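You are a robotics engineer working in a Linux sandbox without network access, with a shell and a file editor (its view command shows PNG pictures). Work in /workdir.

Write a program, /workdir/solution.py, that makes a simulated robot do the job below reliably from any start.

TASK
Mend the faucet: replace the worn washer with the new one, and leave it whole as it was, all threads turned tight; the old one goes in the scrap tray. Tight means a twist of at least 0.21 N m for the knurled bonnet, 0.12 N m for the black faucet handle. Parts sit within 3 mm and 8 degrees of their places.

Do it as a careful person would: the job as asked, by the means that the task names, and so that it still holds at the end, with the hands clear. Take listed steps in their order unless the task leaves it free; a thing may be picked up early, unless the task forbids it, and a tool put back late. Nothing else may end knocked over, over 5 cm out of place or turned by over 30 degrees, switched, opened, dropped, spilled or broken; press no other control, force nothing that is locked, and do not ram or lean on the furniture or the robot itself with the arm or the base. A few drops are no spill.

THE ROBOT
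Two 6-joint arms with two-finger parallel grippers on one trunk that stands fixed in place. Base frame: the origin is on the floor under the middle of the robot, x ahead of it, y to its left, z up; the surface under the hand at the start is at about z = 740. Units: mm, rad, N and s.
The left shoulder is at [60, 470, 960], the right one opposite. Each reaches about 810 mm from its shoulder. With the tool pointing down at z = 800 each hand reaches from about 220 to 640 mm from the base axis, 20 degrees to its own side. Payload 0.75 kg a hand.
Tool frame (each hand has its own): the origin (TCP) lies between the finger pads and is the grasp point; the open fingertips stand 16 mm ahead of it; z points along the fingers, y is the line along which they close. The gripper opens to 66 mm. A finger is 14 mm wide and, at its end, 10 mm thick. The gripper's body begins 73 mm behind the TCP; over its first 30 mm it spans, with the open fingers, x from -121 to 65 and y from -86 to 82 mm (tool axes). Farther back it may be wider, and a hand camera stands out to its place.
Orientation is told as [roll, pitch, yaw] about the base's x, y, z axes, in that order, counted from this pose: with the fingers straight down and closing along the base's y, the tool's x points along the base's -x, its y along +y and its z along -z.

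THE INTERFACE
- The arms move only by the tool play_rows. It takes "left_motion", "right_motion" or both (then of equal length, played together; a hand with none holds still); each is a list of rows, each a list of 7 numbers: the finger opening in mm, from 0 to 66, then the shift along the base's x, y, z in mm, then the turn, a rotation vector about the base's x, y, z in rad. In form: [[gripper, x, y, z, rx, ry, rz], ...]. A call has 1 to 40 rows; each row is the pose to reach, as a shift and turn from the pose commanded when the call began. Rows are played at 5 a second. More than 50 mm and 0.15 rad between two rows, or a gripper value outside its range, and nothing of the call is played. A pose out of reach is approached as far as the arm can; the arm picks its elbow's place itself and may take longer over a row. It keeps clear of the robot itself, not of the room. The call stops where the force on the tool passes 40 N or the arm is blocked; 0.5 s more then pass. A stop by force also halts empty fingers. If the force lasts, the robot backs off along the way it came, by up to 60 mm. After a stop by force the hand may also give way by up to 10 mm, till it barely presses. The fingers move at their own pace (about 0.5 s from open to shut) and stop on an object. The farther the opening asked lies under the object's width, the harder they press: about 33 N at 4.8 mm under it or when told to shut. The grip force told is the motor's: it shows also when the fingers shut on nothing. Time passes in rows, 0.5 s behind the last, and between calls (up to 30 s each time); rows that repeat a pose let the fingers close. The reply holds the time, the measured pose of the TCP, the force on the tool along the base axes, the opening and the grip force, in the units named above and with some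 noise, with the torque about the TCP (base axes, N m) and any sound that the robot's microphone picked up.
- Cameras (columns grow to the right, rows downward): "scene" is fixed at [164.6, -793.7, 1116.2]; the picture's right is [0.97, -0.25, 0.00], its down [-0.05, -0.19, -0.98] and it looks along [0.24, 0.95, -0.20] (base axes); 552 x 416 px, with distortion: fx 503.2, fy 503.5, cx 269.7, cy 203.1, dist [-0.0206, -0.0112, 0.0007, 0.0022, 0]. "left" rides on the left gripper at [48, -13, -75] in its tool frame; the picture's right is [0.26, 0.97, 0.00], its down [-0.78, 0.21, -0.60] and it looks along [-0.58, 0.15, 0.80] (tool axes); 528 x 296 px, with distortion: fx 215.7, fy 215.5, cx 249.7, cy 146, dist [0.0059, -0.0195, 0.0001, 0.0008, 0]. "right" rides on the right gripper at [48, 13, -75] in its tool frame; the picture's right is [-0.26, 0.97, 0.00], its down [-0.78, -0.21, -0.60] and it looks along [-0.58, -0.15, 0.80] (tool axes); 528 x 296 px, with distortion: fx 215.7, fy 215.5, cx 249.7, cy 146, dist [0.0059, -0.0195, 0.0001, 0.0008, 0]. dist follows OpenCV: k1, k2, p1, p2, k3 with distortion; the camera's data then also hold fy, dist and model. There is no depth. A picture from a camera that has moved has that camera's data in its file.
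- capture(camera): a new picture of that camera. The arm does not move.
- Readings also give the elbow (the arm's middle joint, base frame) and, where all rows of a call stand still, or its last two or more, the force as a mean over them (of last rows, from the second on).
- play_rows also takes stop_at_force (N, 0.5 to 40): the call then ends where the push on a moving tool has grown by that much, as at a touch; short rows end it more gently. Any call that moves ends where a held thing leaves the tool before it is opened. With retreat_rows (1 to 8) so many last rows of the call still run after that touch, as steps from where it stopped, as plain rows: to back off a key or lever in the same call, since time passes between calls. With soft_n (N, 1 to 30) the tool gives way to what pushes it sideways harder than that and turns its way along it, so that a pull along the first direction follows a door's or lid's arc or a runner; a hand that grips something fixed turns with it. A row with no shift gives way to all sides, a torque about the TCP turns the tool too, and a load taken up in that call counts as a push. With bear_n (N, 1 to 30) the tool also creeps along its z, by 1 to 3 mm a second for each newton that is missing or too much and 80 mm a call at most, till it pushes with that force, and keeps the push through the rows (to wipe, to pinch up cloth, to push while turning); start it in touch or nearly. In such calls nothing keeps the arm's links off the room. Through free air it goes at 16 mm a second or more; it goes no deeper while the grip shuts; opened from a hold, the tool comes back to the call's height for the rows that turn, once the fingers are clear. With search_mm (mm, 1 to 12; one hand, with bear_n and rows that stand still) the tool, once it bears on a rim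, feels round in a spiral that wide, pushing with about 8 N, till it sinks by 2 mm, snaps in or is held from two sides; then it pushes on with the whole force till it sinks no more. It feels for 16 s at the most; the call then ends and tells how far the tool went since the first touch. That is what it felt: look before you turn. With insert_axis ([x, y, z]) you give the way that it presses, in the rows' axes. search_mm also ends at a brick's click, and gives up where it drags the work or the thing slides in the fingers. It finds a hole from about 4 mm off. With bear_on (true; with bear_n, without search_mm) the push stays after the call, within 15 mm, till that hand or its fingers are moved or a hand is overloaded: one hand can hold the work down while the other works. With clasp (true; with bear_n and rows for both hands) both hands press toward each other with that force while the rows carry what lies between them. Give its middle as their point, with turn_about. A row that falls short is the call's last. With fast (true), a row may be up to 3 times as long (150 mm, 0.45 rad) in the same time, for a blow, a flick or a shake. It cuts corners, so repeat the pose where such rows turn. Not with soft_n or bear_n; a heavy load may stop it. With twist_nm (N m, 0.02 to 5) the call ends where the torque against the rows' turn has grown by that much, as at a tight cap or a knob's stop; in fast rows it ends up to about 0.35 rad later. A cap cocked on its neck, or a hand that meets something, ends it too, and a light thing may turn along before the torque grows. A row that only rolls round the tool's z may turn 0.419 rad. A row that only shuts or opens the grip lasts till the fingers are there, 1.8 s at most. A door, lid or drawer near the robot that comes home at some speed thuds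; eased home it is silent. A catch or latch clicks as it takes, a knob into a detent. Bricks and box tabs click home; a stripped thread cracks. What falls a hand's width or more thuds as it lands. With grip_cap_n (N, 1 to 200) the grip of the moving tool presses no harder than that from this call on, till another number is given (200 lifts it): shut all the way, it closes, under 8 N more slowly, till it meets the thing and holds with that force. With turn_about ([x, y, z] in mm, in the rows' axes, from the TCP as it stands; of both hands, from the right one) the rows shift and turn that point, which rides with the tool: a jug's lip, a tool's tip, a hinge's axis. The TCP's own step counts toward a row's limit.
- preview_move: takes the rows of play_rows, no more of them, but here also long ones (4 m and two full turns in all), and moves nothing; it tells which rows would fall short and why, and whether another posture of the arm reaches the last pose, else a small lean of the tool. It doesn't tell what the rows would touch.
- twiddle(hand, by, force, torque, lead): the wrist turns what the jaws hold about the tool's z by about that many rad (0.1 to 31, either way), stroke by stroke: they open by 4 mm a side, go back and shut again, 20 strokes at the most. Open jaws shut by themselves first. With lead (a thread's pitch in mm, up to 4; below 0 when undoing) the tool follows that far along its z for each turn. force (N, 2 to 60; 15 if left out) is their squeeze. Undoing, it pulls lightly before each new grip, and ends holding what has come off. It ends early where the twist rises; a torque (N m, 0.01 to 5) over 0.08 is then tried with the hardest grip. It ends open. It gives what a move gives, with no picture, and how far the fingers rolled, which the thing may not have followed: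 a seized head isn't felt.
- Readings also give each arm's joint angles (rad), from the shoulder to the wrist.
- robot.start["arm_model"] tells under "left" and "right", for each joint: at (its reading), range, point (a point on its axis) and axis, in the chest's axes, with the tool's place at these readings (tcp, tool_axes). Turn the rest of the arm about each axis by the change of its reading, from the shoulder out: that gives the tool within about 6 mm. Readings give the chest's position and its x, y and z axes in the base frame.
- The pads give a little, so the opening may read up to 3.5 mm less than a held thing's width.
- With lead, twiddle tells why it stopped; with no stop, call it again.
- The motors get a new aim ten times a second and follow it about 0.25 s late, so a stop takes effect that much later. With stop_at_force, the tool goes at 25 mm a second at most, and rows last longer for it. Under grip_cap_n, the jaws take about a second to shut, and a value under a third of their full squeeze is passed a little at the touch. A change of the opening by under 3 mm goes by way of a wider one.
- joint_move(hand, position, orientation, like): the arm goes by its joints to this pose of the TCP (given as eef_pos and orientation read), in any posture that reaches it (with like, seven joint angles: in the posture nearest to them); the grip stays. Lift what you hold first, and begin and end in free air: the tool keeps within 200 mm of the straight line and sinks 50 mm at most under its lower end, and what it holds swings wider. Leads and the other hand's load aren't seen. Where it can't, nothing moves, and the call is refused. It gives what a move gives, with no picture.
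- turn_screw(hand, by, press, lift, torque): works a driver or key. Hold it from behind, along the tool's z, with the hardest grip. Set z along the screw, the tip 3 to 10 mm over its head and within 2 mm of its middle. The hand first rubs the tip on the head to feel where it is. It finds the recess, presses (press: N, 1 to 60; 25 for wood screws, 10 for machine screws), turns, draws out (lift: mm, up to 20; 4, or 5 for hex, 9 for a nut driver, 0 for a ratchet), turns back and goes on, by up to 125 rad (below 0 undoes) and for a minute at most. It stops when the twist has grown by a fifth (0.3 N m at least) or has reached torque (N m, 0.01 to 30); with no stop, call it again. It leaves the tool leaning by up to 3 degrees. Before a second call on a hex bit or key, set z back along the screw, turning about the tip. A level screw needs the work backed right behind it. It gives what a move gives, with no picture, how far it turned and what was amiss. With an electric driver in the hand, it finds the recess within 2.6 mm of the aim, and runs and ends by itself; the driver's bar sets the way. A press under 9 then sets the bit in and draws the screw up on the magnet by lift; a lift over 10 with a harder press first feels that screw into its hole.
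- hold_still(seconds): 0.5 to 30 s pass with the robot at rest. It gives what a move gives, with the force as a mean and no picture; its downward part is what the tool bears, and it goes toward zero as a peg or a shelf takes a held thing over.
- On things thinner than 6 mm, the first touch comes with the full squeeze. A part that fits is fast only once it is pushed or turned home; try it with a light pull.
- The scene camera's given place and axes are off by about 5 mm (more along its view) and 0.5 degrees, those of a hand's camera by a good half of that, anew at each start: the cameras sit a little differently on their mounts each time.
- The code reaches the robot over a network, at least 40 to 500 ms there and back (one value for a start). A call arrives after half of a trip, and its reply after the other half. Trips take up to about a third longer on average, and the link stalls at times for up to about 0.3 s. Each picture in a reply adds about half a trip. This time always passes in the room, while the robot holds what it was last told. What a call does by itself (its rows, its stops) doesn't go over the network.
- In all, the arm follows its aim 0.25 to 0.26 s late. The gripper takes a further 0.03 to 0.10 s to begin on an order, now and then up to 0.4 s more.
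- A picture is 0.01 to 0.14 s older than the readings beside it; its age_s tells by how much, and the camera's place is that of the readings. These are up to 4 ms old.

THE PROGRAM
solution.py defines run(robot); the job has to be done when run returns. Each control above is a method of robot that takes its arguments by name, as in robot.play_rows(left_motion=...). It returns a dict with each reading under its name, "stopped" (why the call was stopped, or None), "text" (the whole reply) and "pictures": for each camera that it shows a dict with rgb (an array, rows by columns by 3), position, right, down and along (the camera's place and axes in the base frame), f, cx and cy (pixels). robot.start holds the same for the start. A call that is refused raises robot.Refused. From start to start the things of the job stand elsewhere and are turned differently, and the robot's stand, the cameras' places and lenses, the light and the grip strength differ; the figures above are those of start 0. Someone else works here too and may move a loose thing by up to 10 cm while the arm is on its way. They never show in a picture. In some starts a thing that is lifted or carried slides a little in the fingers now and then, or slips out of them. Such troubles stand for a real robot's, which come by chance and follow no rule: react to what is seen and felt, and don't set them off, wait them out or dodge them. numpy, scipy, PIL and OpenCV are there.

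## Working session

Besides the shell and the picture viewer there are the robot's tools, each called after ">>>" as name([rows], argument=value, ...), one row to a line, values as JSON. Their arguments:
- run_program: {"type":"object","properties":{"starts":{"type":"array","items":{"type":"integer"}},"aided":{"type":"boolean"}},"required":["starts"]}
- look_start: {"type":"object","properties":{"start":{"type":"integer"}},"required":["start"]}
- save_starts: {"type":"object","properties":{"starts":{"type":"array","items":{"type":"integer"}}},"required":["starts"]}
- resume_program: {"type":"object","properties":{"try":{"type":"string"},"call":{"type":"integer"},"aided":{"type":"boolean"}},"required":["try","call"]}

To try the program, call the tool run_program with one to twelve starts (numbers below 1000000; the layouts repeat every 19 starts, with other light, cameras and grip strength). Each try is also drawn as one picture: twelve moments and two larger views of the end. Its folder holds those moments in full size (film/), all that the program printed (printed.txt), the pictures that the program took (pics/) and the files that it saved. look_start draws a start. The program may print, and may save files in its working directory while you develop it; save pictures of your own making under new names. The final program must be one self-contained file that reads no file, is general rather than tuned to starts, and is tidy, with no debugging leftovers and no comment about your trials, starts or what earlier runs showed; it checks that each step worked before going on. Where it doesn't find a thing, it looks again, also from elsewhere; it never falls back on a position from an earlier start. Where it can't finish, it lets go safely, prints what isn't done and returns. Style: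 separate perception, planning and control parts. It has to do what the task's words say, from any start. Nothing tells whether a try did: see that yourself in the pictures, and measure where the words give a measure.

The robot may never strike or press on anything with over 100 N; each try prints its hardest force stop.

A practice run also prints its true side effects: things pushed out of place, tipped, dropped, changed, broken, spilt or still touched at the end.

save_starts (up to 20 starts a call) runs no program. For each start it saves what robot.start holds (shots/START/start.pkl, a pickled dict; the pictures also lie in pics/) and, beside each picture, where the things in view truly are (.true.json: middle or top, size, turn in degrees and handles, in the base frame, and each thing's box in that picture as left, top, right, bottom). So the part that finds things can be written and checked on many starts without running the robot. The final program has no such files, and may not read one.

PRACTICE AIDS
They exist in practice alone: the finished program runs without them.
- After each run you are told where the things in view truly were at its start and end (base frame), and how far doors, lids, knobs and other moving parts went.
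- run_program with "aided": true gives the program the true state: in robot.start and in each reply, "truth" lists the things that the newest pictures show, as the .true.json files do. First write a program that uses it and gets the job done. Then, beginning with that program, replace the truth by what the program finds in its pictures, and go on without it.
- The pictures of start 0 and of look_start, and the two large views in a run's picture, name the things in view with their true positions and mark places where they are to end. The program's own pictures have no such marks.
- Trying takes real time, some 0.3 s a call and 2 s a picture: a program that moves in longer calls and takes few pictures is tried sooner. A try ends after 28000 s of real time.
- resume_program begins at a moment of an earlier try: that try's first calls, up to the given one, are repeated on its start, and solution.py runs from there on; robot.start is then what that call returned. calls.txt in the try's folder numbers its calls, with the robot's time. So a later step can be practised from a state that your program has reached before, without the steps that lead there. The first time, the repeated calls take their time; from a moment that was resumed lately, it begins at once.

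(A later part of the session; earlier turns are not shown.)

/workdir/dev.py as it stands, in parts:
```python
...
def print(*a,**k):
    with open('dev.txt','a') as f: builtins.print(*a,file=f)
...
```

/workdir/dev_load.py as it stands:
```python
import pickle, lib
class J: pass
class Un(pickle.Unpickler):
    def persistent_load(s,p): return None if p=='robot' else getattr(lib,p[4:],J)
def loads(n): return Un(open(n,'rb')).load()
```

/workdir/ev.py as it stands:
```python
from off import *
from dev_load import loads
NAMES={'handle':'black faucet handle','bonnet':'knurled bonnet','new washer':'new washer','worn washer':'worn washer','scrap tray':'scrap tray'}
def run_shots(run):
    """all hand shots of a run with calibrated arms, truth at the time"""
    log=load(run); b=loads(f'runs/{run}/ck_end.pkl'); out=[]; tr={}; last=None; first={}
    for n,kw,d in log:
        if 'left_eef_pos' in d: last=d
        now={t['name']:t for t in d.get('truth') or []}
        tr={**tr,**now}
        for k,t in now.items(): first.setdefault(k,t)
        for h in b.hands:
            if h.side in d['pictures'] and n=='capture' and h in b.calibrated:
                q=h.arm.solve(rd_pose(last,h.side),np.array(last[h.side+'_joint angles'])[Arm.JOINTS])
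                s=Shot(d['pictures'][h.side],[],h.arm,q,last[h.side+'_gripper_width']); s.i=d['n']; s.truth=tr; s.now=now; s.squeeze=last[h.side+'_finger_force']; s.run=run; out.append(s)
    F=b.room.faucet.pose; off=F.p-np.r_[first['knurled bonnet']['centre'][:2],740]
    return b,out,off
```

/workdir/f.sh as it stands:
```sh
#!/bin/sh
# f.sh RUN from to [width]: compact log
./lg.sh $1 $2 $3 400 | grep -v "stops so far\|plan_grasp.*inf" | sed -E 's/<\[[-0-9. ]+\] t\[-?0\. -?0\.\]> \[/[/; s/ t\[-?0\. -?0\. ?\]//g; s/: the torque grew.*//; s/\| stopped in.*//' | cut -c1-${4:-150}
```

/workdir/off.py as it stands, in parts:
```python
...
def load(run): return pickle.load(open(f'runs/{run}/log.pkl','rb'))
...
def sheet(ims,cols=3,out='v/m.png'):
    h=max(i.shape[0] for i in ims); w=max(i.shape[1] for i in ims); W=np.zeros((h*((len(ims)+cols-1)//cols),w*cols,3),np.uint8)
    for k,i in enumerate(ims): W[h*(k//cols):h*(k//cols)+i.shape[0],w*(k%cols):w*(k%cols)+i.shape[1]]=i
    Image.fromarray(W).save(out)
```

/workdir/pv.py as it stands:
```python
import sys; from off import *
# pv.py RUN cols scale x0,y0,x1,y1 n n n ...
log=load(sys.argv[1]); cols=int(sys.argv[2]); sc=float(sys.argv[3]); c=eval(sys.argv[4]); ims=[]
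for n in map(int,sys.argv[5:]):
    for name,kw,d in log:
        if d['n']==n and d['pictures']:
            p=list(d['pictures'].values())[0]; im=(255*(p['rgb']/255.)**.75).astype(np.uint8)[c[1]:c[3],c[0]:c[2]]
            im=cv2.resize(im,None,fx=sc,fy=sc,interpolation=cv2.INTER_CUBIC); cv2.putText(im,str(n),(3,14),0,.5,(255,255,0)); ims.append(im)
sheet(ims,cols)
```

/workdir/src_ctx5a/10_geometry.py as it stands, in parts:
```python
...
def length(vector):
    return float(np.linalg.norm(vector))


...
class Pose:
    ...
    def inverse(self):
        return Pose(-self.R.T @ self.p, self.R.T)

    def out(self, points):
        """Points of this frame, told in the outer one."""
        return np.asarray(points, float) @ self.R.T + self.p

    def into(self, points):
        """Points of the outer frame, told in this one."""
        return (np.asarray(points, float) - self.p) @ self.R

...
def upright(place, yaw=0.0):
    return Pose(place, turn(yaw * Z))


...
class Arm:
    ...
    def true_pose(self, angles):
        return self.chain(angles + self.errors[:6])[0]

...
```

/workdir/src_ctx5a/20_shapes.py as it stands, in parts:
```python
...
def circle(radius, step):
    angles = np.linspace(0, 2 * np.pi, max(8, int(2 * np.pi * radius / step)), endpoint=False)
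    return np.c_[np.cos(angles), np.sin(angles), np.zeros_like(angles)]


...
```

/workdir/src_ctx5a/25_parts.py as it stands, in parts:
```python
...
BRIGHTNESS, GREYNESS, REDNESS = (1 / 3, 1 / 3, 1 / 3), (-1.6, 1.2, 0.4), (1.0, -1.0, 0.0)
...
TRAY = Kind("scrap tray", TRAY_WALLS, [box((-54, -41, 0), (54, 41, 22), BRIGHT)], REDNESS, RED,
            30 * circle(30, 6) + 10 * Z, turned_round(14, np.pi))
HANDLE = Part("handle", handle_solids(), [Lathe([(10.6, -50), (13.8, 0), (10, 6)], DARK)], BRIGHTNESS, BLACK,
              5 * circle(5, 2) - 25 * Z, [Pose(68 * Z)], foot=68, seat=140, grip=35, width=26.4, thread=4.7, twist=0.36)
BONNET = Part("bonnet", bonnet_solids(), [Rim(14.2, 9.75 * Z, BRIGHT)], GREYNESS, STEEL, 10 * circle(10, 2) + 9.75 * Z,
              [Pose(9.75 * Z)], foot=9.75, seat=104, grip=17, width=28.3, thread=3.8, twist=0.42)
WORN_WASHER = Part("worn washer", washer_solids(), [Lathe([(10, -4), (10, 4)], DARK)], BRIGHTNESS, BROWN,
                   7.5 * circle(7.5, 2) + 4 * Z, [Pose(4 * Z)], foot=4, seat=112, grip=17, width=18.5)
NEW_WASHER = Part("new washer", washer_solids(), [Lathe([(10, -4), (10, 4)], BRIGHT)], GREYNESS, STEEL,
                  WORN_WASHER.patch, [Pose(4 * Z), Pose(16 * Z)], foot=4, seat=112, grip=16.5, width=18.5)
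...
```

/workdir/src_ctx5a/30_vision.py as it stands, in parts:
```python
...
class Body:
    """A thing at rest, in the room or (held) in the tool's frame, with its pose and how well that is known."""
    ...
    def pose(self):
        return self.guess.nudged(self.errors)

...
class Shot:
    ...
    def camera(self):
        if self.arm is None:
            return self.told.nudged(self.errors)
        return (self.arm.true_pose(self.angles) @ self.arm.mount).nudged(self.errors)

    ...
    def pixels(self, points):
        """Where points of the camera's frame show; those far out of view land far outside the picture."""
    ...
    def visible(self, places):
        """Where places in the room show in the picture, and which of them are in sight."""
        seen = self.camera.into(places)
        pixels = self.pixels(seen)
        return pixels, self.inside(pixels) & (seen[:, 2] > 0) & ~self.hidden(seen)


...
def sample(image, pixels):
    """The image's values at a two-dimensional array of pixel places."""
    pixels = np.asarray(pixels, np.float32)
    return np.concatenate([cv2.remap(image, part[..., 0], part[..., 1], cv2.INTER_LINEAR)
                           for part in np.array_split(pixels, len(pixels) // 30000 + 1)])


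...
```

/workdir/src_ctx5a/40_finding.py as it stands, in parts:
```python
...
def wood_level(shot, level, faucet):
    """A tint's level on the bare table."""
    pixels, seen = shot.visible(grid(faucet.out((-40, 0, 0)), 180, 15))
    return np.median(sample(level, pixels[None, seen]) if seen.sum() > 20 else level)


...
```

```bash
cd /workdir && cat lg.sh; ./f.sh 016_start16 325 400 190; cat > lc.py <<'E'
import sys; from off import *
log=load(sys.argv[1]); a,b=int(sys.argv[2]),int(sys.argv[3]); h=sys.argv[4] if len(sys.argv)>4 else 'right'
for n,kw,d in log:
    if a<=d['n']<=b and h+'_eef_pos' in d:
        m=kw.get(h+'_motion'); s=''
        if m: s='%d rows last %s'%(len(m),np.array(m[-1]))
        elif n=='joint_move': s=str(np.array(kw['position']))
        print(d['n'],n[:5],s,'|',np.array(d[h+'_eef_pos']),np.array(d[h+'_orientation']),'w',d[h+'_gripper_width'],'F',np.array(d[h+'_wrist_force']),'tz %.2f'%d[h+'_torque'][2],(d.get('stopped') or '')[:40])
E
python lc.py 016_start16 345 368
```

```text
#!/bin/sh
# lg.sh RUN from to : log lines between call numbers
awk -v a=${2:-0} -v b=${3:-99999} '{ if (match($0,/#[0-9]+/)) n=substr($0,RSTART+1,RLENGTH-1)+0; if (n>=a && n<=b) print }' runs/$1/dev.txt | grep -v '^ *File\|^ *[~^]*$\|^    [a-z]\|^Traceback' | sed 's/  */ /g; s/\[ /[/g' | cut -c1-${4:-190}
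 #328 sink(right <[413.8 -14.6 860.2] t[-0.7 0.4]>) -> 2.62 at<[414.4 -14.5 862.8] t[-0.4 0.6]> w28.3 f33 F[-9.7, -11.7, -1.8]
#329 tighten(bonnet)
 #333 grip_on_stem(bonnet 105.90 2.75) -> True at<[414.5 -14.3 861.4] t[-0.2 0.8]> w28.3 f32 F[10.1, 13.2, 1.4]
 #335 roll -5.50 went -5.49 dz -2.0 twist -0.07 
 #345 grip_on_stem(bonnet 105.90 2.75) -> True at<[414.7 -14. 863.4] t[-0.4 0.7]> w28.0 f33 F[1.1, 3.1, 0.3]
 #347 roll -5.50 went -5.49 dz -1.8 twist -0.05 
 #360 !! grip_on_stem the right hand has been stopped on its way
 #360 !! tighten the right hand has been stopped on its way
Trouble: the right hand has been stopped on its way.
#360 back_off()
Trouble: the right hand has been stopped on its way.
#364 back_off()
#376 tighten(bonnet)
 #383 grip_on_stem(bonnet 105.90 2.75) -> True at<[414.2 -14. 863.4] t[0.4 -0.4]> w28.2 f33 F[-8.6, -10.4, -0.5]
 #385 roll -5.50 went -5.49 dz -2.0 twist -0.08 
 #393 grip_on_stem(bonnet 105.90 2.75) -> True at<[414.8 -13.7 864.4] t[0.3 -0.4]> w28.1 f33 F[-10.3, -14.1, 0.2]
 #395 roll -5.50 went -2.35 dz -0.7 twist 0.15 stopped in row 18 (right hand)
345 play_ 2 rows last [0. 0. 0. 0. 0. 0. 0.] | [403.9 -17.8 865.7] [-0.02 -0.05 -2.63] w 28.0 F [1.1 3.1 0.3] tz 0.01 
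346 play_ 3 rows last [  0.    -1.46  -1.39 -14.99  -0.01   0.01   0.  ] | [404.  -17.9 865.6] [-0.02 -0.04 -2.63] w 28.0 F [ -7.6 -10.5  10.2] tz -0.02 
347 play_ 40 rows last [ 0.    0.    0.    0.   -0.29 -0.01 -5.49] | [403.9 -17.9 863.8] [-0.04 -0.01 -1.84] w 27.9 F [10.9 14.3 12.8] tz 0.07 
348 play_ 2 rows last [42.3  0.   0.   0.   0.   0.   0. ] | [401.7 -19.6 855.6] [-0.05 -0.03 -1.85] w 42.8 F [ -9.8 -11.4  -0.4] tz -0.04 
349 joint [402.83 -17.65 868.56] | [401.4 -20.  855.5] [-0.06 -0.03 -1.85] w 42.8 F [ 2.2  2.8 -0.1] tz -0.01 
350 play_ 14 rows last [42.3   0.    0.    0.    0.25 -0.02  5.5 ] | [438.8 -48.9 858.2] [ 0.   -0.04 -2.78] w 42.3 F [ 5.4 -5.6 -1.4] tz -0.77 
351 play_ 8 rows last [42.3   1.77  1.24  9.33 -0.01 -0.01 -0.15] | [433.5 -43.5 862.5] [ 0.02 -0.05 -2.86] w 42.2 F [12.5  2.  -0.6] tz -0.15 
352 play_ 7 rows last [42.3  -2.93  2.43  0.73  0.    0.    0.01] | [433.  -43.3 862.9] [ 0.02 -0.05 -2.86] w 42.3 F [10.5 -1.  -2.3] tz -0.20 
353 play_ 7 rows last [42.3  -2.01  1.73  0.49  0.    0.    0.01] | [432.  -39.4 868.1] [ 0.01 -0.04 -2.86] w 42.6 F [ -6.3 -18.2  -5.9] tz -0.33 
354 play_ 7 rows last [42.3  -1.87  1.05 -0.69  0.    0.    0.01] | [432.1 -37.9 866.2] [-0.   -0.04 -2.86] w 42.3 F [26.4 16.3  3.4] tz -0.28 
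355 play_ 6 rows last [42.3  -1.6   0.74 -0.31 -0.    0.    0.01] | [431.9 -38.5 866.2] [ 0.   -0.04 -2.86] w 42.7 F [13.5  3.  -0.6] tz -0.41 
356 play_ 6 rows last [42.3  -1.52  0.71 -0.29 -0.    0.    0.  ] | [431.8 -38.3 866.2] [ 0.   -0.05 -2.86] w 42.7 F [17.2  7.1  1.7] tz -0.34 
357 play_ 6 rows last [42.3  -1.36  0.68 -0.03  0.    0.    0.  ] | [432.1 -38.2 866.1] [ 0.   -0.04 -2.86] w 42.8 F [13.1  1.2 -1.6] tz -0.34 
358 play_ 6 rows last [42.3  -1.7   0.49 -0.38 -0.    0.    0.  ] | [431.9 -38.2 866.1] [ 0.   -0.04 -2.85] w 42.8 F [32.  21.6  1.9] tz -0.39 
359 play_ 6 rows last [42.3  -1.58  0.59 -0.24 -0.    0.    0.  ] | [432.3 -38.6 866. ] [ 0.   -0.04 -2.88] w 43.1 F [-8.  -9.1 -2.5] tz -0.13 stopped in row 2 (right hand): the force
360 joint [419.3  -27.57 878.29] | [432.1 -39.  866.1] [ 0.   -0.04 -2.87] w 42.8 F [13.  10.   1.3] tz -0.16 
361 play_ 2 rows last [56.8  0.   0.   0.   0.   0.   0. ] | [431.8 -39.1 865.8] [ 0.   -0.04 -2.87] w 56.7 F [14.8 11.7  1.3] tz -0.13 
362 play_ 2 rows last [48.3  0.   0.   0.   0.   0.   0. ] | [430.2 -35.9 865.7] [-0.   -0.04 -2.9 ] w 48.7 F [ 1.5  0.  -4.8] tz -0.39 
363 play_ 22 rows last [ 48.3  -65.89 -20.73  65.69  -0.1    0.03  -2.39] | [383.  -27.1 888.4] [ 0.05 -0.04  2.31] w 50.1 F [-0.8 -0.7 -1.6] tz 0.04 stopped in row 13 (right hand): the forc
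364 joint [369.33 -17.85 900.31] | [382.7 -27.7 888.7] [ 0.05 -0.04  2.33] w 50.8 F [ 0.1 -5.3 -3.6] tz -0.04 
365 play_ 2 rows last [64.8  0.   0.   0.   0.   0.   0. ] | [367.6 -18.5 888.7] [ 0.06 -0.04  2.36] w 64.5 F [ 0.3  1.3 -0.2] tz 0.02 
366 play_ 2 rows last [48.3  0.   0.   0.   0.   0.   0. ] | [368.  -19.3 888.6] [ 0.06 -0.05  2.36] w 48.6 F [ 6.4 11.6  1.9] tz 0.02 
367 play_ 20 rows last [ 48.3  -12.93 -35.9   42.49  -0.1   -0.    -1.41] | [356.3 -56.7 929.8] [0.04 0.06 0.94] w 48.6 F [-4.4 -6.6 -3.9] tz -0.01 
368 play_ 5 rows last [48.3   3.52 -0.91  1.73  0.   -0.01 -0.01] | [360.6 -56.1 932.7] [0.03 0.05 0.94] w 48.6 F [5.8 8.8 0.7] tz 0.00 
```

```bash
cd /workdir && ./f.sh 016_start8 250 330 170 | head -50; python pv.py 016_start8 2 1.3 0,0,528,296 259 265 313 317
```

```text
 #251 calibrate -> None [495.81 -109.33 741.62] [1.62 0.68 -1.51 -1.39 -2.95 1.09] [1.67 1.61 -2.56] sup 0.64
 #253 spot(bonnet [325.26 70.15 741.62] 200) -> None score 0.42
 #255 spot(bonnet [435.41 20.49 741.62] 200) -> None score 0.24
 #257 spot(bonnet [355.81 -109.76 741.62] 200) -> body<[327. 10.7 751.3]> score 0.34
 #259 spot(bonnet [326.97 10.72 751.33] 130) -> None score 0.32
 #261 spot(bonnet [326.97 10.72 751.33] 130) -> None score 0.32
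 #263 spot(bonnet [444.96 170.52 741.62] 200) -> body<[334.2 7.1 751.2]> score 0.82
 #265 spot(bonnet [334.22 7.09 751.21] 130) -> None score 0.35
 #267 spot(bonnet [334.22 7.09 751.21] 130) -> None score 0.30
 #269 spot(bonnet [535.29 60.79 741.62] 200) -> None score 0.31
 #271 spot(bonnet [436.21 -239.51 741.62] 200) -> None score 0.33
 #273 spot(bonnet [326.36 -289.85 741.62] 200) -> None score 0.30
 #275 spot(bonnet [536.33 -279.21 741.62] 200) -> None score 0.45
 #277 spot(bonnet [446.6 -369.48 741.62] 200) -> None score 0.51
 #277 !! find the bonnet is not to be found
 #277 !! fetch the bonnet is not to be found
Trouble: the bonnet is not to be found.
#277 back_off()
#278 lay_aside()
#278 fetch(bonnet)
 #278 find(bonnet)
 #280 spot(bonnet [436.21 -239.51 741.62] 200) -> None score 0.37
 #282 spot(bonnet [435.41 20.49 741.62] 200) -> None score 0.20
 #284 spot(bonnet [355.81 -109.76 741.62] 200) -> None score 0.29
 #286 spot(bonnet [535.29 60.79 741.62] 200) -> None score 0.35
 #288 spot(bonnet [536.33 -279.21 741.62] 200) -> None score 0.44
 #290 spot(bonnet [325.26 70.15 741.62] 200) -> None score 0.39
 #292 spot(bonnet [326.36 -289.85 741.62] 200) -> None score 0.30
 #294 spot(bonnet [444.96 170.52 741.62] 200) -> body<[333.7 6.3 751.2]> score 0.77
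 #296 spot(bonnet [333.66 6.29 751.17] 130) -> None score 0.28
 #298 spot(bonnet [333.66 6.29 751.17] 130) -> None score 0.27
 #300 spot(bonnet [446.6 -369.48 741.62] 200) -> None score 0.49
 #303 spot(bonnet [436.21 -239.51 741.62] 200) -> None score 0.12
 #305 spot(bonnet [435.41 20.49 741.62] 200) -> None score 0.18
 #307 spot(bonnet [355.81 -109.76 741.62] 200) -> None score 0.17
 #309 spot(bonnet [535.29 60.79 741.62] 200) -> None score 0.21
 #311 spot(bonnet [536.33 -279.21 741.62] 200) -> None score 0.22
 #313 spot(bonnet [325.26 70.15 741.62] 200) -> None score 0.66
 #315 spot(bonnet [326.36 -289.85 741.62] 200) -> None score 0.22
 #317 spot(bonnet [444.96 170.52 741.62] 200) -> None score 0.89
 #319 spot(bonnet [446.6 -369.48 741.62] 200) -> None score 0.16
 #319 !! find the bonnet is not to be found
 #319 !! fetch the bonnet is not to be found
Trouble: the bonnet is not to be found.
#319 back_off()
#320 lay_aside()
#320 fetch(bonnet)
 #320 find(bonnet)
 #322 spot(bonnet [436.21 -239.51 741.62] 200) -> None score 0.18
 #324 spot(bonnet [435.41 20.49 741.62] 200) -> None score 0.11
```

View /workdir/v/m.png

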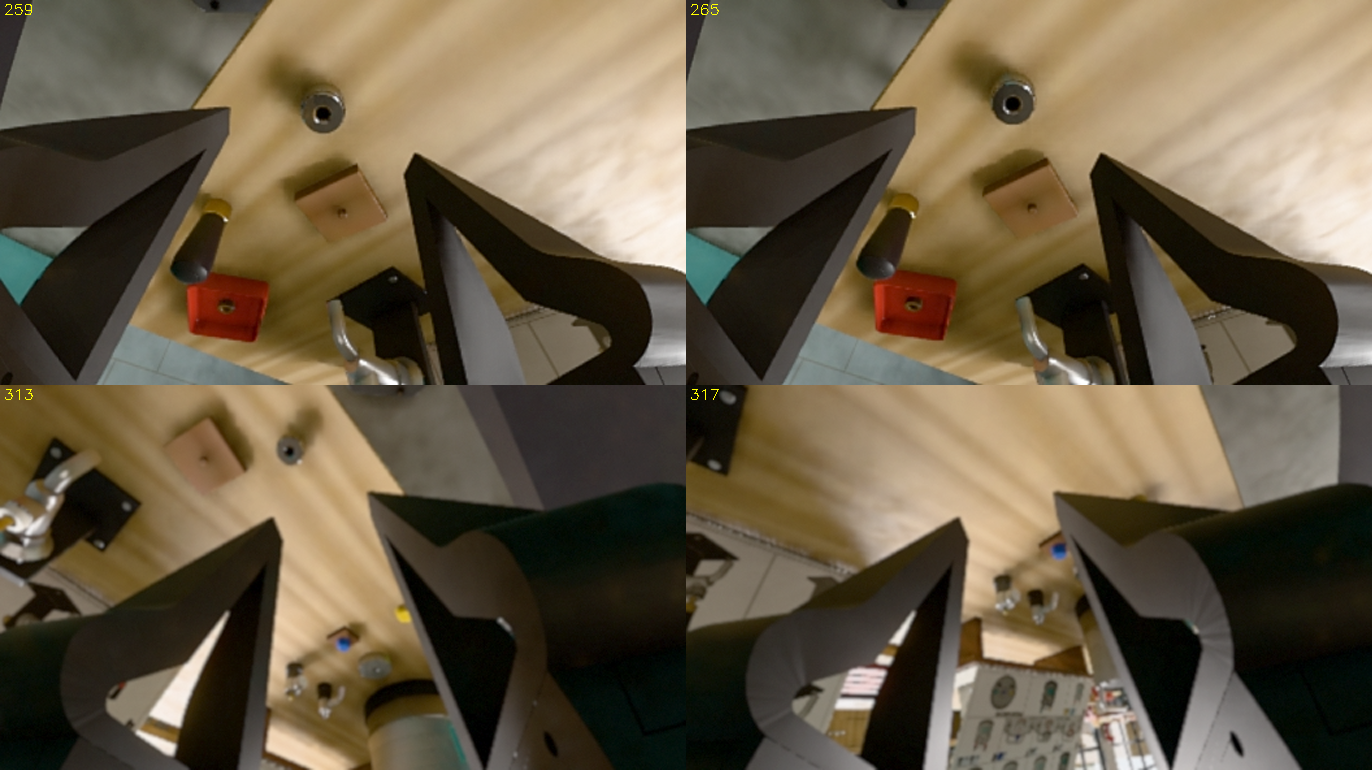

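```bash
cd /workdir && cat t26.py; echo ------; cat t27.py; echo -----; cat t30.py; ls runs | tr '\n' ' '
```

```text
from ev import *
import sys
rows=[]
def truth_body(k,t,off):
    c=np.array(t['centre'])+off
    if k is TRAY: return Body(k.solids,upright(c-11*Z,np.radians(t['yaw'])))
    return Body(k.solids,upright(c+(31*Z if k is HANDLE else 0)))
for run in sys.argv[2:]:
    b,S,off=run_shots(run); F=b.room.faucet
    for s in S:
        if s.i<27 and s.i%6: continue
        if run in('012_start2','012_start9') and s.arm is b.hands[0].arm and s.i%4==2: continue
        P=s.arm.true_pose(s.angles)
        B={k:truth_body(k,s.truth[NAMES[k.name]],off) for k in (TRAY,HANDLE,BONNET,NEW_WASHER,WORN_WASHER) if NAMES[k.name] in s.truth}
        for k,body in B.items():
            if k is not TRAY and s.squeeze>20 and length(body.pose.p-P.p)<40: B[k]=Body(k.solids,P.inverse()@body.pose,held=True)
        for k in (NEW_WASHER,BONNET,HANDLE):
            ontable=k in B and not B[k].held and B[k].pose.p[2]<(770 if k is not HANDLE else 815)
            if k is not NEW_WASHER and not ontable: continue
            s.bodies=[F,s.fingers]+[v for kk,v in B.items() if kk is not k or not ontable]
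            level,look=s.level(k.tint),k.face[0].look; wood=wood_level(s,level,F.pose)
            lv=np.minimum(level,wood+.2) if look==DARK else np.maximum(level,wood-.2)
            cam=s.camera; mid=cam.p+cam.R@np.array([0,-.2,1])*min(300,(cam.p[2]-F.pose.p[2])/max(.3,-(cam.R@np.array([0,-.2,1]))[2])); mid[2]=F.pose.p[2]
            D=length(cam.p-mid); size=np.ptp(Body(k.solids,Pose()).surface[:,0])*s.focus[0]/D
            found=search(s,lv,s.mask(s.bodies,2),k.face,k.rests,mid,min(200,D*.8),np.clip(size/18,1.1,3))
            seen=[]; T=B[k].pose.p if ontable else None
            if T is not None and s.visible((T+(4 if k is NEW_WASHER else 10)*Z)[None])[1][0] and np.abs(T-mid)[:2].max()<min(200,D*.8): rows.append((run,s.i,k.name,'V',length(cam.p-T)))
            for sc,pose in found[:12]:
                if sc<.3 or any(length((pose.p-q)[:2])<15 for q in seen) or F.pose.into(pose.p)[0]>135: continue
                seen.append(pose.p); body=Body(k.solids,pose,(10,10,3,0,0,.1)); f=Fit([body]); f.add(s,body)
                r={NEW_WASHER:7.5,BONNET:10,HANDLE:5}[k]; top={NEW_WASHER:4,BONNET:9.75,HANDLE:-25}[k]
                px,vis=s.visible(pose.out(r*circle(r,2)+top*Z))
                col=[float(np.median(sample(s.level(t),px[None,vis]))-wood_level(s,s.level(t),F.pose)) if vis.any() else 0 for t in (BRIGHTNESS,GREYNESS,REDNESS)]
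                good=T is not None and length((pose.p-T)[:2])<(15 if k is not HANDLE else 20)
                rows.append((run,s.i,k.name,'T' if good else 'F',length(cam.p-pose.p),sc,f.support(body),col,vis.mean(),F.pose.into(pose.p),(body.pose.p-T) if good else None))
pickle.dump(rows,open(sys.argv[1],'wb'))
------
import pickle,numpy as np
np.set_printoptions(linewidth=200,suppress=True,precision=2)
R=pickle.load(open('v/r1.pkl','rb'))+pickle.load(open('v/r2.pkl','rb'))
def ok(r):
    c=r[7]
    if r[8]<.5 or r[9][1]>345 or r[9][1]<-290 or r[9][0]<-230: return False
    return c[0]<-.6 if r[2]=='handle' else (.2<c[1]<.9 and -.36<c[2]<-.05)
for k in ('new washer','bonnet','handle'):
    T=[r for r in R if r[2]==k and r[3]=='T']; F=[r for r in R if r[2]==k and r[3]=='F' and ok(r)]
    best={}
    for r in T:
        if r[:2] not in best or r[5]+r[6]>best[r[:2]][5]+best[r[:2]][6]: best[r[:2]]=r
    print('==',k,len(F))
    for r in sorted(best.values(),key=lambda r:r[5]+r[6])[:6]: print('T',ok(r),r[0][9:],r[1],'d%.0f sc %.2f sup %.2f'%r[4:7],np.array(r[7]),'%.1f'%r[8],r[10].round(1))
    for r in sorted(F,key=lambda r:-r[5]-r[6])[:5]: print('F',r[0][9:],r[1],'d%.0f sc %.2f sup %.2f'%r[4:7],np.array(r[7]),'%.1f'%r[8],r[9].round())
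    print('close errs',[r[10].round(1).tolist() for r in best.values() if r[4]<200])
-----
from ev import *
b,S,off=run_shots('014_start11'); ims=[]
for s in S:
    if s.i in (198,200,202,204):
        s.bodies=[b.room.faucet,s.fingers]
        p=np.array(s.truth['knurled bonnet']['centre'])+off
        body=Body(BONNET.solids,upright(p)); u=s.pixels(s.camera.into(p)).astype(int)
        px,seen=s.visible(upright(p).out(BONNET.patch))
        print(s.i,[round(float(np.median(sample(s.level(t),px[None,seen]))-wood_level(s,s.level(t),b.room.faucet.pose)),2) for t in (GREYNESS,REDNESS,BRIGHTNESS)],seen.mean())
        ims.append(draw(s,[],1))
sheet(ims,2)
002_start2 003_start10 003_start2 004_start10 005_start2 006_start10 006_start13 006_start2 007_start13 007_start2 008_start2 009_start2 010_start2 011_start1 011_start11 011_start14 011_start17 011_start20 011_start4 011_start5 011_start8 012_start0 012_start1 012_start11 012_start2 012_start5 012_start9 013_start2 014_start0 014_start11 014_start14 014_start2 014_start5 014_start7 015_start5 015_start6 016_start0 016_start1 016_start10 016_start12 016_start13 016_start15 016_start16 016_start3 016_start4 016_start6 016_start8 016_start9 
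```

```bash
cd /workdir && cat > ds.py <<'E'
from ev import *
def truth_body(k,t,off):
    c=np.array(t['centre'])+off
    if k is TRAY: return Body(k.solids,upright(c-11*Z,np.radians(t['yaw'])))
    return Body(k.solids,upright(c+(31*Z if k is HANDLE else 0)))
KINDS=(TRAY,HANDLE,BONNET,NEW_WASHER,WORN_WASHER)
def cases(runs,first=0):
    """(shot, faucet body, {kind: body}) with truth bodies"""
    for run in runs:
        b,S,off=run_shots(run); F=b.room.faucet
        for s in S:
            if s.i<first: continue
            P=s.arm.true_pose(s.angles)
            B={k:truth_body(k,s.truth[NAMES[k.name]],off) for k in KINDS if NAMES[k.name] in s.truth}
            for k,body in B.items():
                if k is not TRAY and s.squeeze>20 and length(body.pose.p-P.p)<45: B[k]=Body(k.solids,P.inverse()@body.pose,held=True)
            s.main=s.arm is b.main.arm
            yield s,F,B
def on_table(k,B): return k in B and not B[k].held and B[k].pose.p[2]<(770 if k is not HANDLE else 815)
R16=['016_start%d'%k for k in (0,1,3,4,6,8,9,10,12,13,15,16)]; R14=['014_start%d'%k for k in (0,2,5,7,11,14)]
def crop(s,p,r=32,sc=2):
    u=s.pixels(s.camera.into(p)).round().astype(int); im=np.pad((255*s.rgb**.8).astype(np.uint8),((r,r),(r,r),(0,0)))
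    c=cv2.resize(im[u[1]:u[1]+2*r,u[0]:u[0]+2*r],None,fx=sc,fy=sc,interpolation=cv2.INTER_CUBIC); cv2.putText(c,'%s/%d'%(s.run[2]+s.run[9:],s.i),(1,10),0,.35,(255,255,0)); return c
E
cat > t32.py <<'E'
from ds import *
ims=[]; cnt={}
for s,F,B in cases(R14+R16,20):
    if on_table(BONNET,B) and 'knurled bonnet' in s.now:
        p=B[BONNET].pose.p; s.bodies=[F,s.fingers]+[v for k,v in B.items() if k is not BONNET]
        px,vis=s.visible(B[BONNET].pose.out(BONNET.patch)); D=length(s.camera.p-p)
        if vis.mean()>.9 and D<260 and cnt.get(s.run,0)<5:
            cnt[s.run]=cnt.get(s.run,0)+1; ims.append(crop(s,p+8*Z))
print(len(ims)); sheet(ims,11)
E
time OMP_NUM_THREADS=1 python t32.py
```

```text
43
real	0m24.257s
user	0m16.572s
sys	0m7.519s
```

View /workdir/v/m.png

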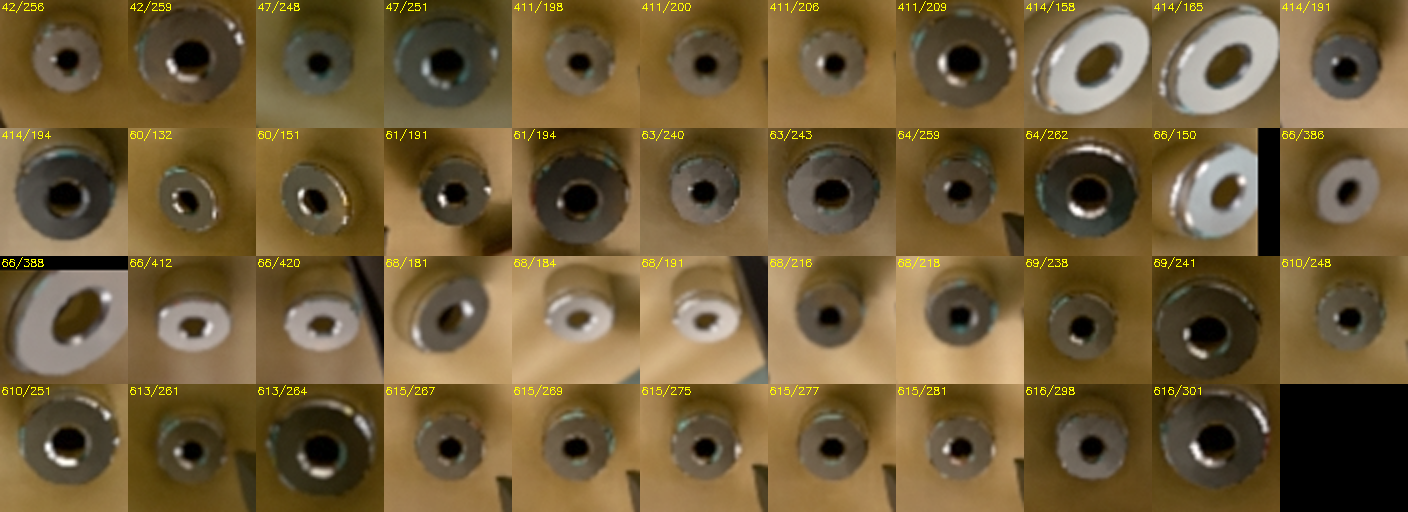

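```bash
cd /workdir && cat > t33.py <<'E'
from ds import *
rows=[]
for s,F,B in cases(R14+R16,20):
  for k,top,r in ((BONNET,9.75,14),(NEW_WASHER,4,10)):
    if on_table(k,B) and NAMES[k.name] in s.now:
        P=B[k].pose; s.bodies=[F,s.fingers]+[v for kk,v in B.items() if kk is not k]
        px,vis=s.visible(P.out(k.patch)); D=length(s.camera.p-P.p)
        px2,vis2=s.visible(P.out((r+7)*circle(r+7,2)+top*Z))
        if vis.mean()>.9 and vis2.mean()>.7 and D<420 and s.main:
            L=np.log(s.smooth+.04)
            a=np.median(sample(L,px[None,vis])[0],0); b=np.median(sample(L,px2[None,vis2])[0],0)
            w=np.array([wood_level(s,np.ascontiguousarray(L[...,c]),F.pose) for c in range(3)])
            rows.append((k.name,s.run,s.i,D,a,b,w))
pickle.dump(rows,open('v/col.pkl','wb'))
E
OMP_NUM_THREADS=1 python t33.py; cat > t34.py <<'E'
from off import *
R=pickle.load(open('v/col.pkl','rb'))
for k in ('bonnet','new washer'):
    r=[x for x in R if x[0]==k]; a=np.array([x[4] for x in r]); b=np.array([x[5] for x in r]); w=np.array([x[6] for x in r])
    print(k,len(r))
    for m in (-.4,-.2,0,.2,.3,.4,.5,.6):
        t=np.array(GREYNESS)-m*np.array(BRIGHTNESS); print(m,np.percentile((a-b)@t,[0,2,10,50,100]),np.percentile((a-w)@t,[0,2,10,50,100]))
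    f=lambda v:-np.log(np.maximum(np.exp(v[:,0])-np.exp(v[:,2]),0)+.08)
    print('lin',np.percentile(f(a)-f(b),[0,2,10,50,100]),np.percentile(f(a)-f(w),[0,2,10,50,100]))
    t=np.array([-1,0,1]); print('B-R',np.percentile((a-b)@t,[0,2,10,50,100]))
    o=np.argsort((a-b)@np.array(GREYNESS))[:8]
    for i in o: print(r[i][1:3],'%.0f'%r[i][3],np.exp(a[i]),np.exp(b[i]),np.exp(w[i]))
E
python t34.py
```

```text
bonnet 59
-0.4 [-0.16 -0.12  0.02  0.27  0.94] [-0.24 -0.16 -0.05  0.33  0.74]
-0.2 [-0.04  0.04  0.14  0.31  0.81] [-0.08  0.02  0.05  0.36  0.65]
0 [0.08 0.19 0.25 0.36 0.7 ] [0.08 0.11 0.17 0.38 0.65]
0.2 [0.21 0.25 0.33 0.4  0.81] [0.17 0.21 0.25 0.41 0.74]
0.3 [0.25 0.27 0.29 0.44 0.87] [0.2  0.2  0.25 0.42 0.82]
0.4 [0.21 0.24 0.29 0.45 0.92] [0.14 0.17 0.24 0.44 0.9 ]
0.5 [0.12 0.16 0.29 0.47 0.98] [0.09 0.13 0.2  0.46 0.98]
0.6 [0.04 0.09 0.27 0.49 1.03] [0.03 0.09 0.16 0.46 1.06]
lin [0.49 0.5  0.57 0.7  1.15] [0.41 0.46 0.52 0.66 1.15]
B-R [0.19 0.24 0.3  0.49 1.17]
('016_start8', 216) 188 [0.35 0.29 0.24] [0.7  0.56 0.39] [0.53 0.42 0.28]
('016_start8', 218) 188 [0.31 0.27 0.21] [0.75 0.59 0.39] [0.71 0.59 0.44]
('016_start8', 332) 321 [0.32 0.28 0.23] [0.68 0.55 0.37] [0.48 0.36 0.22]
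('016_start8', 313) 317 [0.32 0.28 0.23] [0.66 0.53 0.35] [0.46 0.35 0.21]
('016_start8', 351) 248 [0.62 0.54 0.47] [0.76 0.61 0.43] [0.51 0.39 0.24]
('016_start8', 357) 295 [0.49 0.44 0.38] [0.68 0.55 0.38] [0.47 0.36 0.21]
('016_start8', 355) 288 [0.59 0.54 0.49] [0.76 0.62 0.46] [0.49 0.38 0.24]
('016_start8', 457) 319 [0.35 0.32 0.25] [0.66 0.52 0.35] [0.45 0.34 0.21]
new washer 149
-0.4 [0.17 0.33 0.59 0.98 1.61] [0.42 0.53 0.63 0.83 1.22]
-0.2 [0.16 0.25 0.49 0.81 1.34] [0.34 0.46 0.52 0.7  1.01]
0 [0.14 0.18 0.38 0.66 1.07] [0.27 0.35 0.42 0.56 0.82]
0.2 [0.07 0.13 0.24 0.48 0.8 ] [0.2  0.23 0.3  0.41 0.65]
0.3 [0.01 0.12 0.19 0.39 0.69] [0.12 0.17 0.24 0.34 0.61]
0.4 [-0.05  0.07  0.14  0.3   0.57] [0.04 0.12 0.17 0.27 0.57]
0.5 [-0.12  0.    0.09  0.21  0.47] [-0.05  0.06  0.09  0.19  0.53]
0.6 [-0.18 -0.06  0.03  0.13  0.45] [-0.13 -0.03  0.01  0.12  0.49]
lin [0.17 0.2  0.37 0.58 1.37] [0.32 0.35 0.46 0.66 1.34]
B-R [0.11 0.19 0.37 0.79 1.44]
('016_start1', 118) 173 [0.71 0.66 0.59] [0.7  0.6  0.52] [0.64 0.5  0.33]
('014_start2', 21) 359 [0.73 0.64 0.56] [0.7  0.57 0.47] [0.48 0.35 0.19]
('016_start13', 36) 233 [0.94 0.88 0.78] [0.71 0.6  0.5 ] [0.57 0.45 0.27]
('014_start0', 127) 286 [0.71 0.61 0.51] [0.66 0.52 0.39] [0.59 0.46 0.28]
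('016_start3', 206) 142 [0.63 0.6  0.56] [0.37 0.32 0.27] [0.35 0.26 0.13]
('016_start4', 21) 322 [0.7  0.64 0.58] [0.51 0.42 0.32] [0.46 0.34 0.17]
('016_start9', 36) 404 [0.61 0.55 0.47] [0.46 0.36 0.27] [0.47 0.35 0.17]
('014_start7', 21) 310 [0.52 0.54 0.49] [0.37 0.33 0.27] [0.36 0.31 0.15]
```

```bash
cd /workdir && cat > t35.py <<'E'
import sys; from off import *
for run in sys.argv[1:]:
    log=load(run); last={}; ev=[]; rd=None; heldsince={}
    for n,kw,d in log:
        if 'left_eef_pos' in d:
            rd=d
            for h in ('left','right'):
                if d[h+'_finger_force']>15:
                    for k,(c,nn) in last.items():
                        if length(np.array(d[h+'_eef_pos'])-c)<60: heldsince[k]=d['n']
        for t in d.get('truth') or []:
            k=t['name']; c=np.array(t.get('centre') or t.get('top'))
            if k in last and length(c-last[k][0])>3 and heldsince.get(k,-1)<last[k][1]:
                near=min(length(np.array(rd[h+'_eef_pos'])-last[k][0]) for h in ('left','right'))
                ev.append('%s #%d-%d %s->%s'%(k,last[k][1],d['n'],last[k][0].round(),c.round()))
            last[k]=(c,d['n'])
    print(run,ev)
E
python t35.py $(ls runs | grep '^01[46]') | cut -c1-500
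```

```text
014_start0 ['black faucet handle #74-75 [ 309. -137.  856.]->[ 271. -191.  822.]']
014_start11 ['leaflet #3-6 [774. 550. 973.]->[712. -16. 873.]', 'knurled bonnet #121-122 [ 355. -236.  834.]->[ 306. -292.  796.]', 'worn washer #142-143 [ 410. -148.  930.]->[ 445. -270.  802.]', 'new washer #164-165 [295. -13. 793.]->[ 408. -145.  930.]', 'knurled bonnet #216-217 [ 308. -288.  790.]->[ 408. -148.  935.]', 'black faucet handle #298-299 [ 320. -170.  817.]->[ 409. -147.  965.]']
014_start14 ['leaflet #3-6 [724. 500. 973.]->[ 678. -191.  873.]', 'black faucet handle #79-80 [ 328. -226.  898.]->[ 300. -250.  820.]', 'new washer #165-166 [369. -45. 790.]->[ 359. -198.  933.]', 'knurled bonnet #200-201 [272. -99. 789.]->[ 358. -197.  939.]', 'black faucet handle #272-273 [ 304. -248.  818.]->[ 359. -198.  963.]']
014_start2 ['black faucet handle #79-80 [ 332. -126.  903.]->[ 300. -151.  822.]', 'knurled bonnet #136-137 [ 327. -207.  832.]->[ 286. -268.  794.]', 'new washer #198-199 [391. 128. 796.]->[267.  35. 873.]', 'new washer #200-201 [267.  35. 873.]->[287.   9. 784.]', 'new washer #222-223 [290.   7. 782.]->[ 369. -102.  931.]', 'knurled bonnet #265-266 [ 285. -272.  791.]->[ 366. -103.  934.]', 'black faucet handle #351-352 [ 301. -149.  816.]->[ 365. -103.  964.]']
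014_start5 ['leaflet #3-6 [724. 550. 973.]->[ 662. -111.  873.]']
014_start7 ['black faucet handle #76-77 [ 330. -123.  904.]->[ 300. -148.  823.]', 'knurled bonnet #132-133 [399. -61. 924.]->[ 364. -104.  938.]', 'knurled bonnet #133-134 [ 364. -104.  938.]->[ 339. -205.  837.]', 'knurled bonnet #134-135 [ 339. -205.  837.]->[ 302. -268.  796.]', 'new washer #196-197 [380.  80. 792.]->[260.  34. 870.]', 'new washer #198-199 [260.  34. 870.]->[283.  15. 784.]', 'new washer #222-223 [283.  12. 780.]->[ 365. -103.  932.]', 'knurled bonnet #257-258 [ 302. -268.  
016_start0 ['black faucet handle #73-74 [ 327. -151.  862.]->[ 287. -218.  822.]', 'new washer #182-183 [318. 173. 797.]->[270. 119. 870.]', 'new washer #184-185 [270. 119. 870.]->[292. 100. 778.]', 'new washer #213-214 [340. 162. 870.]->[255. 162. 872.]', 'new washer #215-216 [255. 162. 872.]->[310. 192. 869.]', 'new washer #219-220 [339. 219. 872.]->[270. 121. 869.]', 'new washer #221-222 [270. 122. 869.]->[294.  99. 778.]', 'new washer #272-273 [341. 162. 869.]->[254. 164. 873.]', 'new washer
016_start1 ['black faucet handle #75-76 [ 308.   40. 1030.]->[284. -31. 817.]', 'new washer #159-160 [359. 221. 797.]->[364.  83. 931.]', 'knurled bonnet #200-201 [288. 205. 791.]->[365.  84. 937.]', 'knurled bonnet #202-203 [365.  84. 937.]->[399.  40. 923.]', 'black faucet handle #282-283 [285. -33. 812.]->[367.  83. 966.]', 'black faucet handle #284-285 [367.  83. 966.]->[400.  39. 947.]']
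016_start10 ['black faucet handle #76-77 [ 412. -101.  960.]->[ 352. -151.  820.]', 'knurled bonnet #123-124 [450. -60. 928.]->[413. -99. 943.]', 'knurled bonnet #124-125 [413. -99. 943.]->[ 354. -185.  870.]', 'knurled bonnet #125-126 [ 354. -185.  870.]->[ 317. -241.  804.]', 'new washer #193-194 [381.  88. 795.]->[312.  16. 875.]', 'new washer #195-196 [312.  16. 875.]->[334.  -4. 783.]', 'new washer #219-220 [335.  -5. 780.]->[414. -99. 932.]', 'knurled bonnet #257-258 [ 305. -254.  790.]->[
016_start12 []
016_start13 ['black faucet handle #76-77 [ 384. -121.  906.]->[ 351. -149.  819.]', 'knurled bonnet #123-124 [ 441. -175.  871.]->[ 443. -223.  789.]', 'new washer #185-186 [442. 132. 795.]->[258. 102. 883.]', 'new washer #187-188 [259. 101. 883.]->[284.  78. 780.]', 'new washer #224-225 [284.  77. 785.]->[ 411. -100.  932.]', 'knurled bonnet #272-273 [ 442. -223.  790.]->[ 415. -101.  939.]', 'black faucet handle #368-369 [ 351. -149.  817.]->[411. -99. 962.]']
016_start15 ['black faucet handle #98-99 [ 463. -145.  960.]->[ 372. -175.  819.]', 'knurled bonnet #148-149 [ 500. -110.  926.]->[ 457. -146.  941.]', 'knurled bonnet #149-150 [ 457. -146.  941.]->[ 411. -234.  838.]', 'knurled bonnet #150-151 [ 411. -234.  838.]->[ 358. -286.  795.]', 'new washer #195-196 [410. -56. 794.]->[ 443. -108.  892.]', 'new washer #196-197 [ 443. -108.  892.]->[ 457. -148.  932.]', 'knurled bonnet #328-329 [ 358. -285.  790.]->[ 456. -144.  933.]', 'black faucet handl
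016_start16 ['black faucet handle #77-78 [ 390. -118.  897.]->[ 389. -157.  824.]', 'knurled bonnet #134-135 [365. -60. 916.]->[ 276. -207.  885.]', 'knurled bonnet #137-138 [ 253. -239.  875.]->[ 285. -221.  778.]', 'knurled bonnet #142-143 [ 244. -152.  875.]->[ 270. -134.  785.]', 'worn washer #159-160 [400. -10. 909.]->[369. -52. 919.]', 'worn washer #160-161 [369. -52. 919.]->[324. -44. 808.]', 'worn washer #162-163 [325. -44. 808.]->[317. -65. 902.]', 'worn washer #164-165 [316. -64. 902.]
016_start3 ['new washer #213-214 [527.  20. 790.]->[ 455. -191.  940.]', 'knurled bonnet #249-250 [343. -96. 790.]->[ 456. -193.  936.]', 'black faucet handle #333-334 [ 370. -218.  817.]->[ 454. -192.  961.]']
016_start4 ['black faucet handle #83-84 [ 408. -212.  895.]->[ 395. -244.  821.]', 'knurled bonnet #128-129 [ 450. -110.  925.]->[ 410. -147.  939.]', 'knurled bonnet #129-130 [ 410. -147.  939.]->[ 348. -154.  884.]', 'knurled bonnet #130-131 [ 348. -154.  884.]->[ 279. -183.  835.]', 'worn washer #155-156 [ 410. -147.  933.]->[391. -95. 807.]', 'new washer #207-208 [420.  59. 793.]->[307.  35. 873.]', 'new washer #209-210 [307.  35. 873.]->[328.  10. 786.]', 'new washer #230-231 [329.   9. 784
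016_start6 ['black faucet handle #78-79 [ 458. -209.  891.]->[ 444. -244.  816.]', 'new washer #186-187 [454.  79. 788.]->[299.  45. 870.]', 'new washer #188-189 [299.  45. 870.]->[323.  23. 783.]', 'new washer #213-214 [322.  25. 783.]->[ 460. -144.  932.]', 'new washer #384-385 [ 469. -136.  943.]->[ 342. -327.  883.]', 'new washer #386-387 [ 342. -327.  883.]->[ 370. -322.  782.]', 'new washer #392-393 [ 378. -317.  800.]->[ 456. -323.  877.]', 'new washer #394-395 [ 456. -323.  877.]->[ 488.
016_start8 ['worn washer #151-152 [ 419. -240.  803.]->[ 379. -254.  893.]', 'worn washer #153-154 [ 379. -254.  893.]->[ 418. -244.  800.]', 'worn washer #155-156 [ 418. -244.  800.]->[ 381. -256.  897.]', 'worn washer #157-158 [ 381. -256.  897.]->[ 419. -241.  800.]', 'worn washer #159-160 [ 419. -241.  800.]->[ 380. -255.  896.]', 'worn washer #161-162 [ 380. -255.  896.]->[ 419. -243.  800.]', 'worn washer #163-164 [ 420. -243.  800.]->[ 382. -258.  896.]', 'worn washer #165-166 [ 382. -258
016_start9 ['black faucet handle #77-78 [ 381. -124.  896.]->[ 348. -151.  819.]', 'new washer #187-188 [503.  70. 794.]->[283.  31. 878.]', 'new washer #189-190 [283.  31. 878.]->[312.   5. 788.]', 'new washer #209-210 [312.   2. 781.]->[ 413. -102.  931.]', 'knurled bonnet #247-248 [ 379. -267.  791.]->[ 413. -102.  934.]', 'black faucet handle #333-334 [ 351. -147.  816.]->[ 413. -100.  955.]', 'black faucet handle #335-336 [ 413. -100.  955.]->[452. -60. 942.]']
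```

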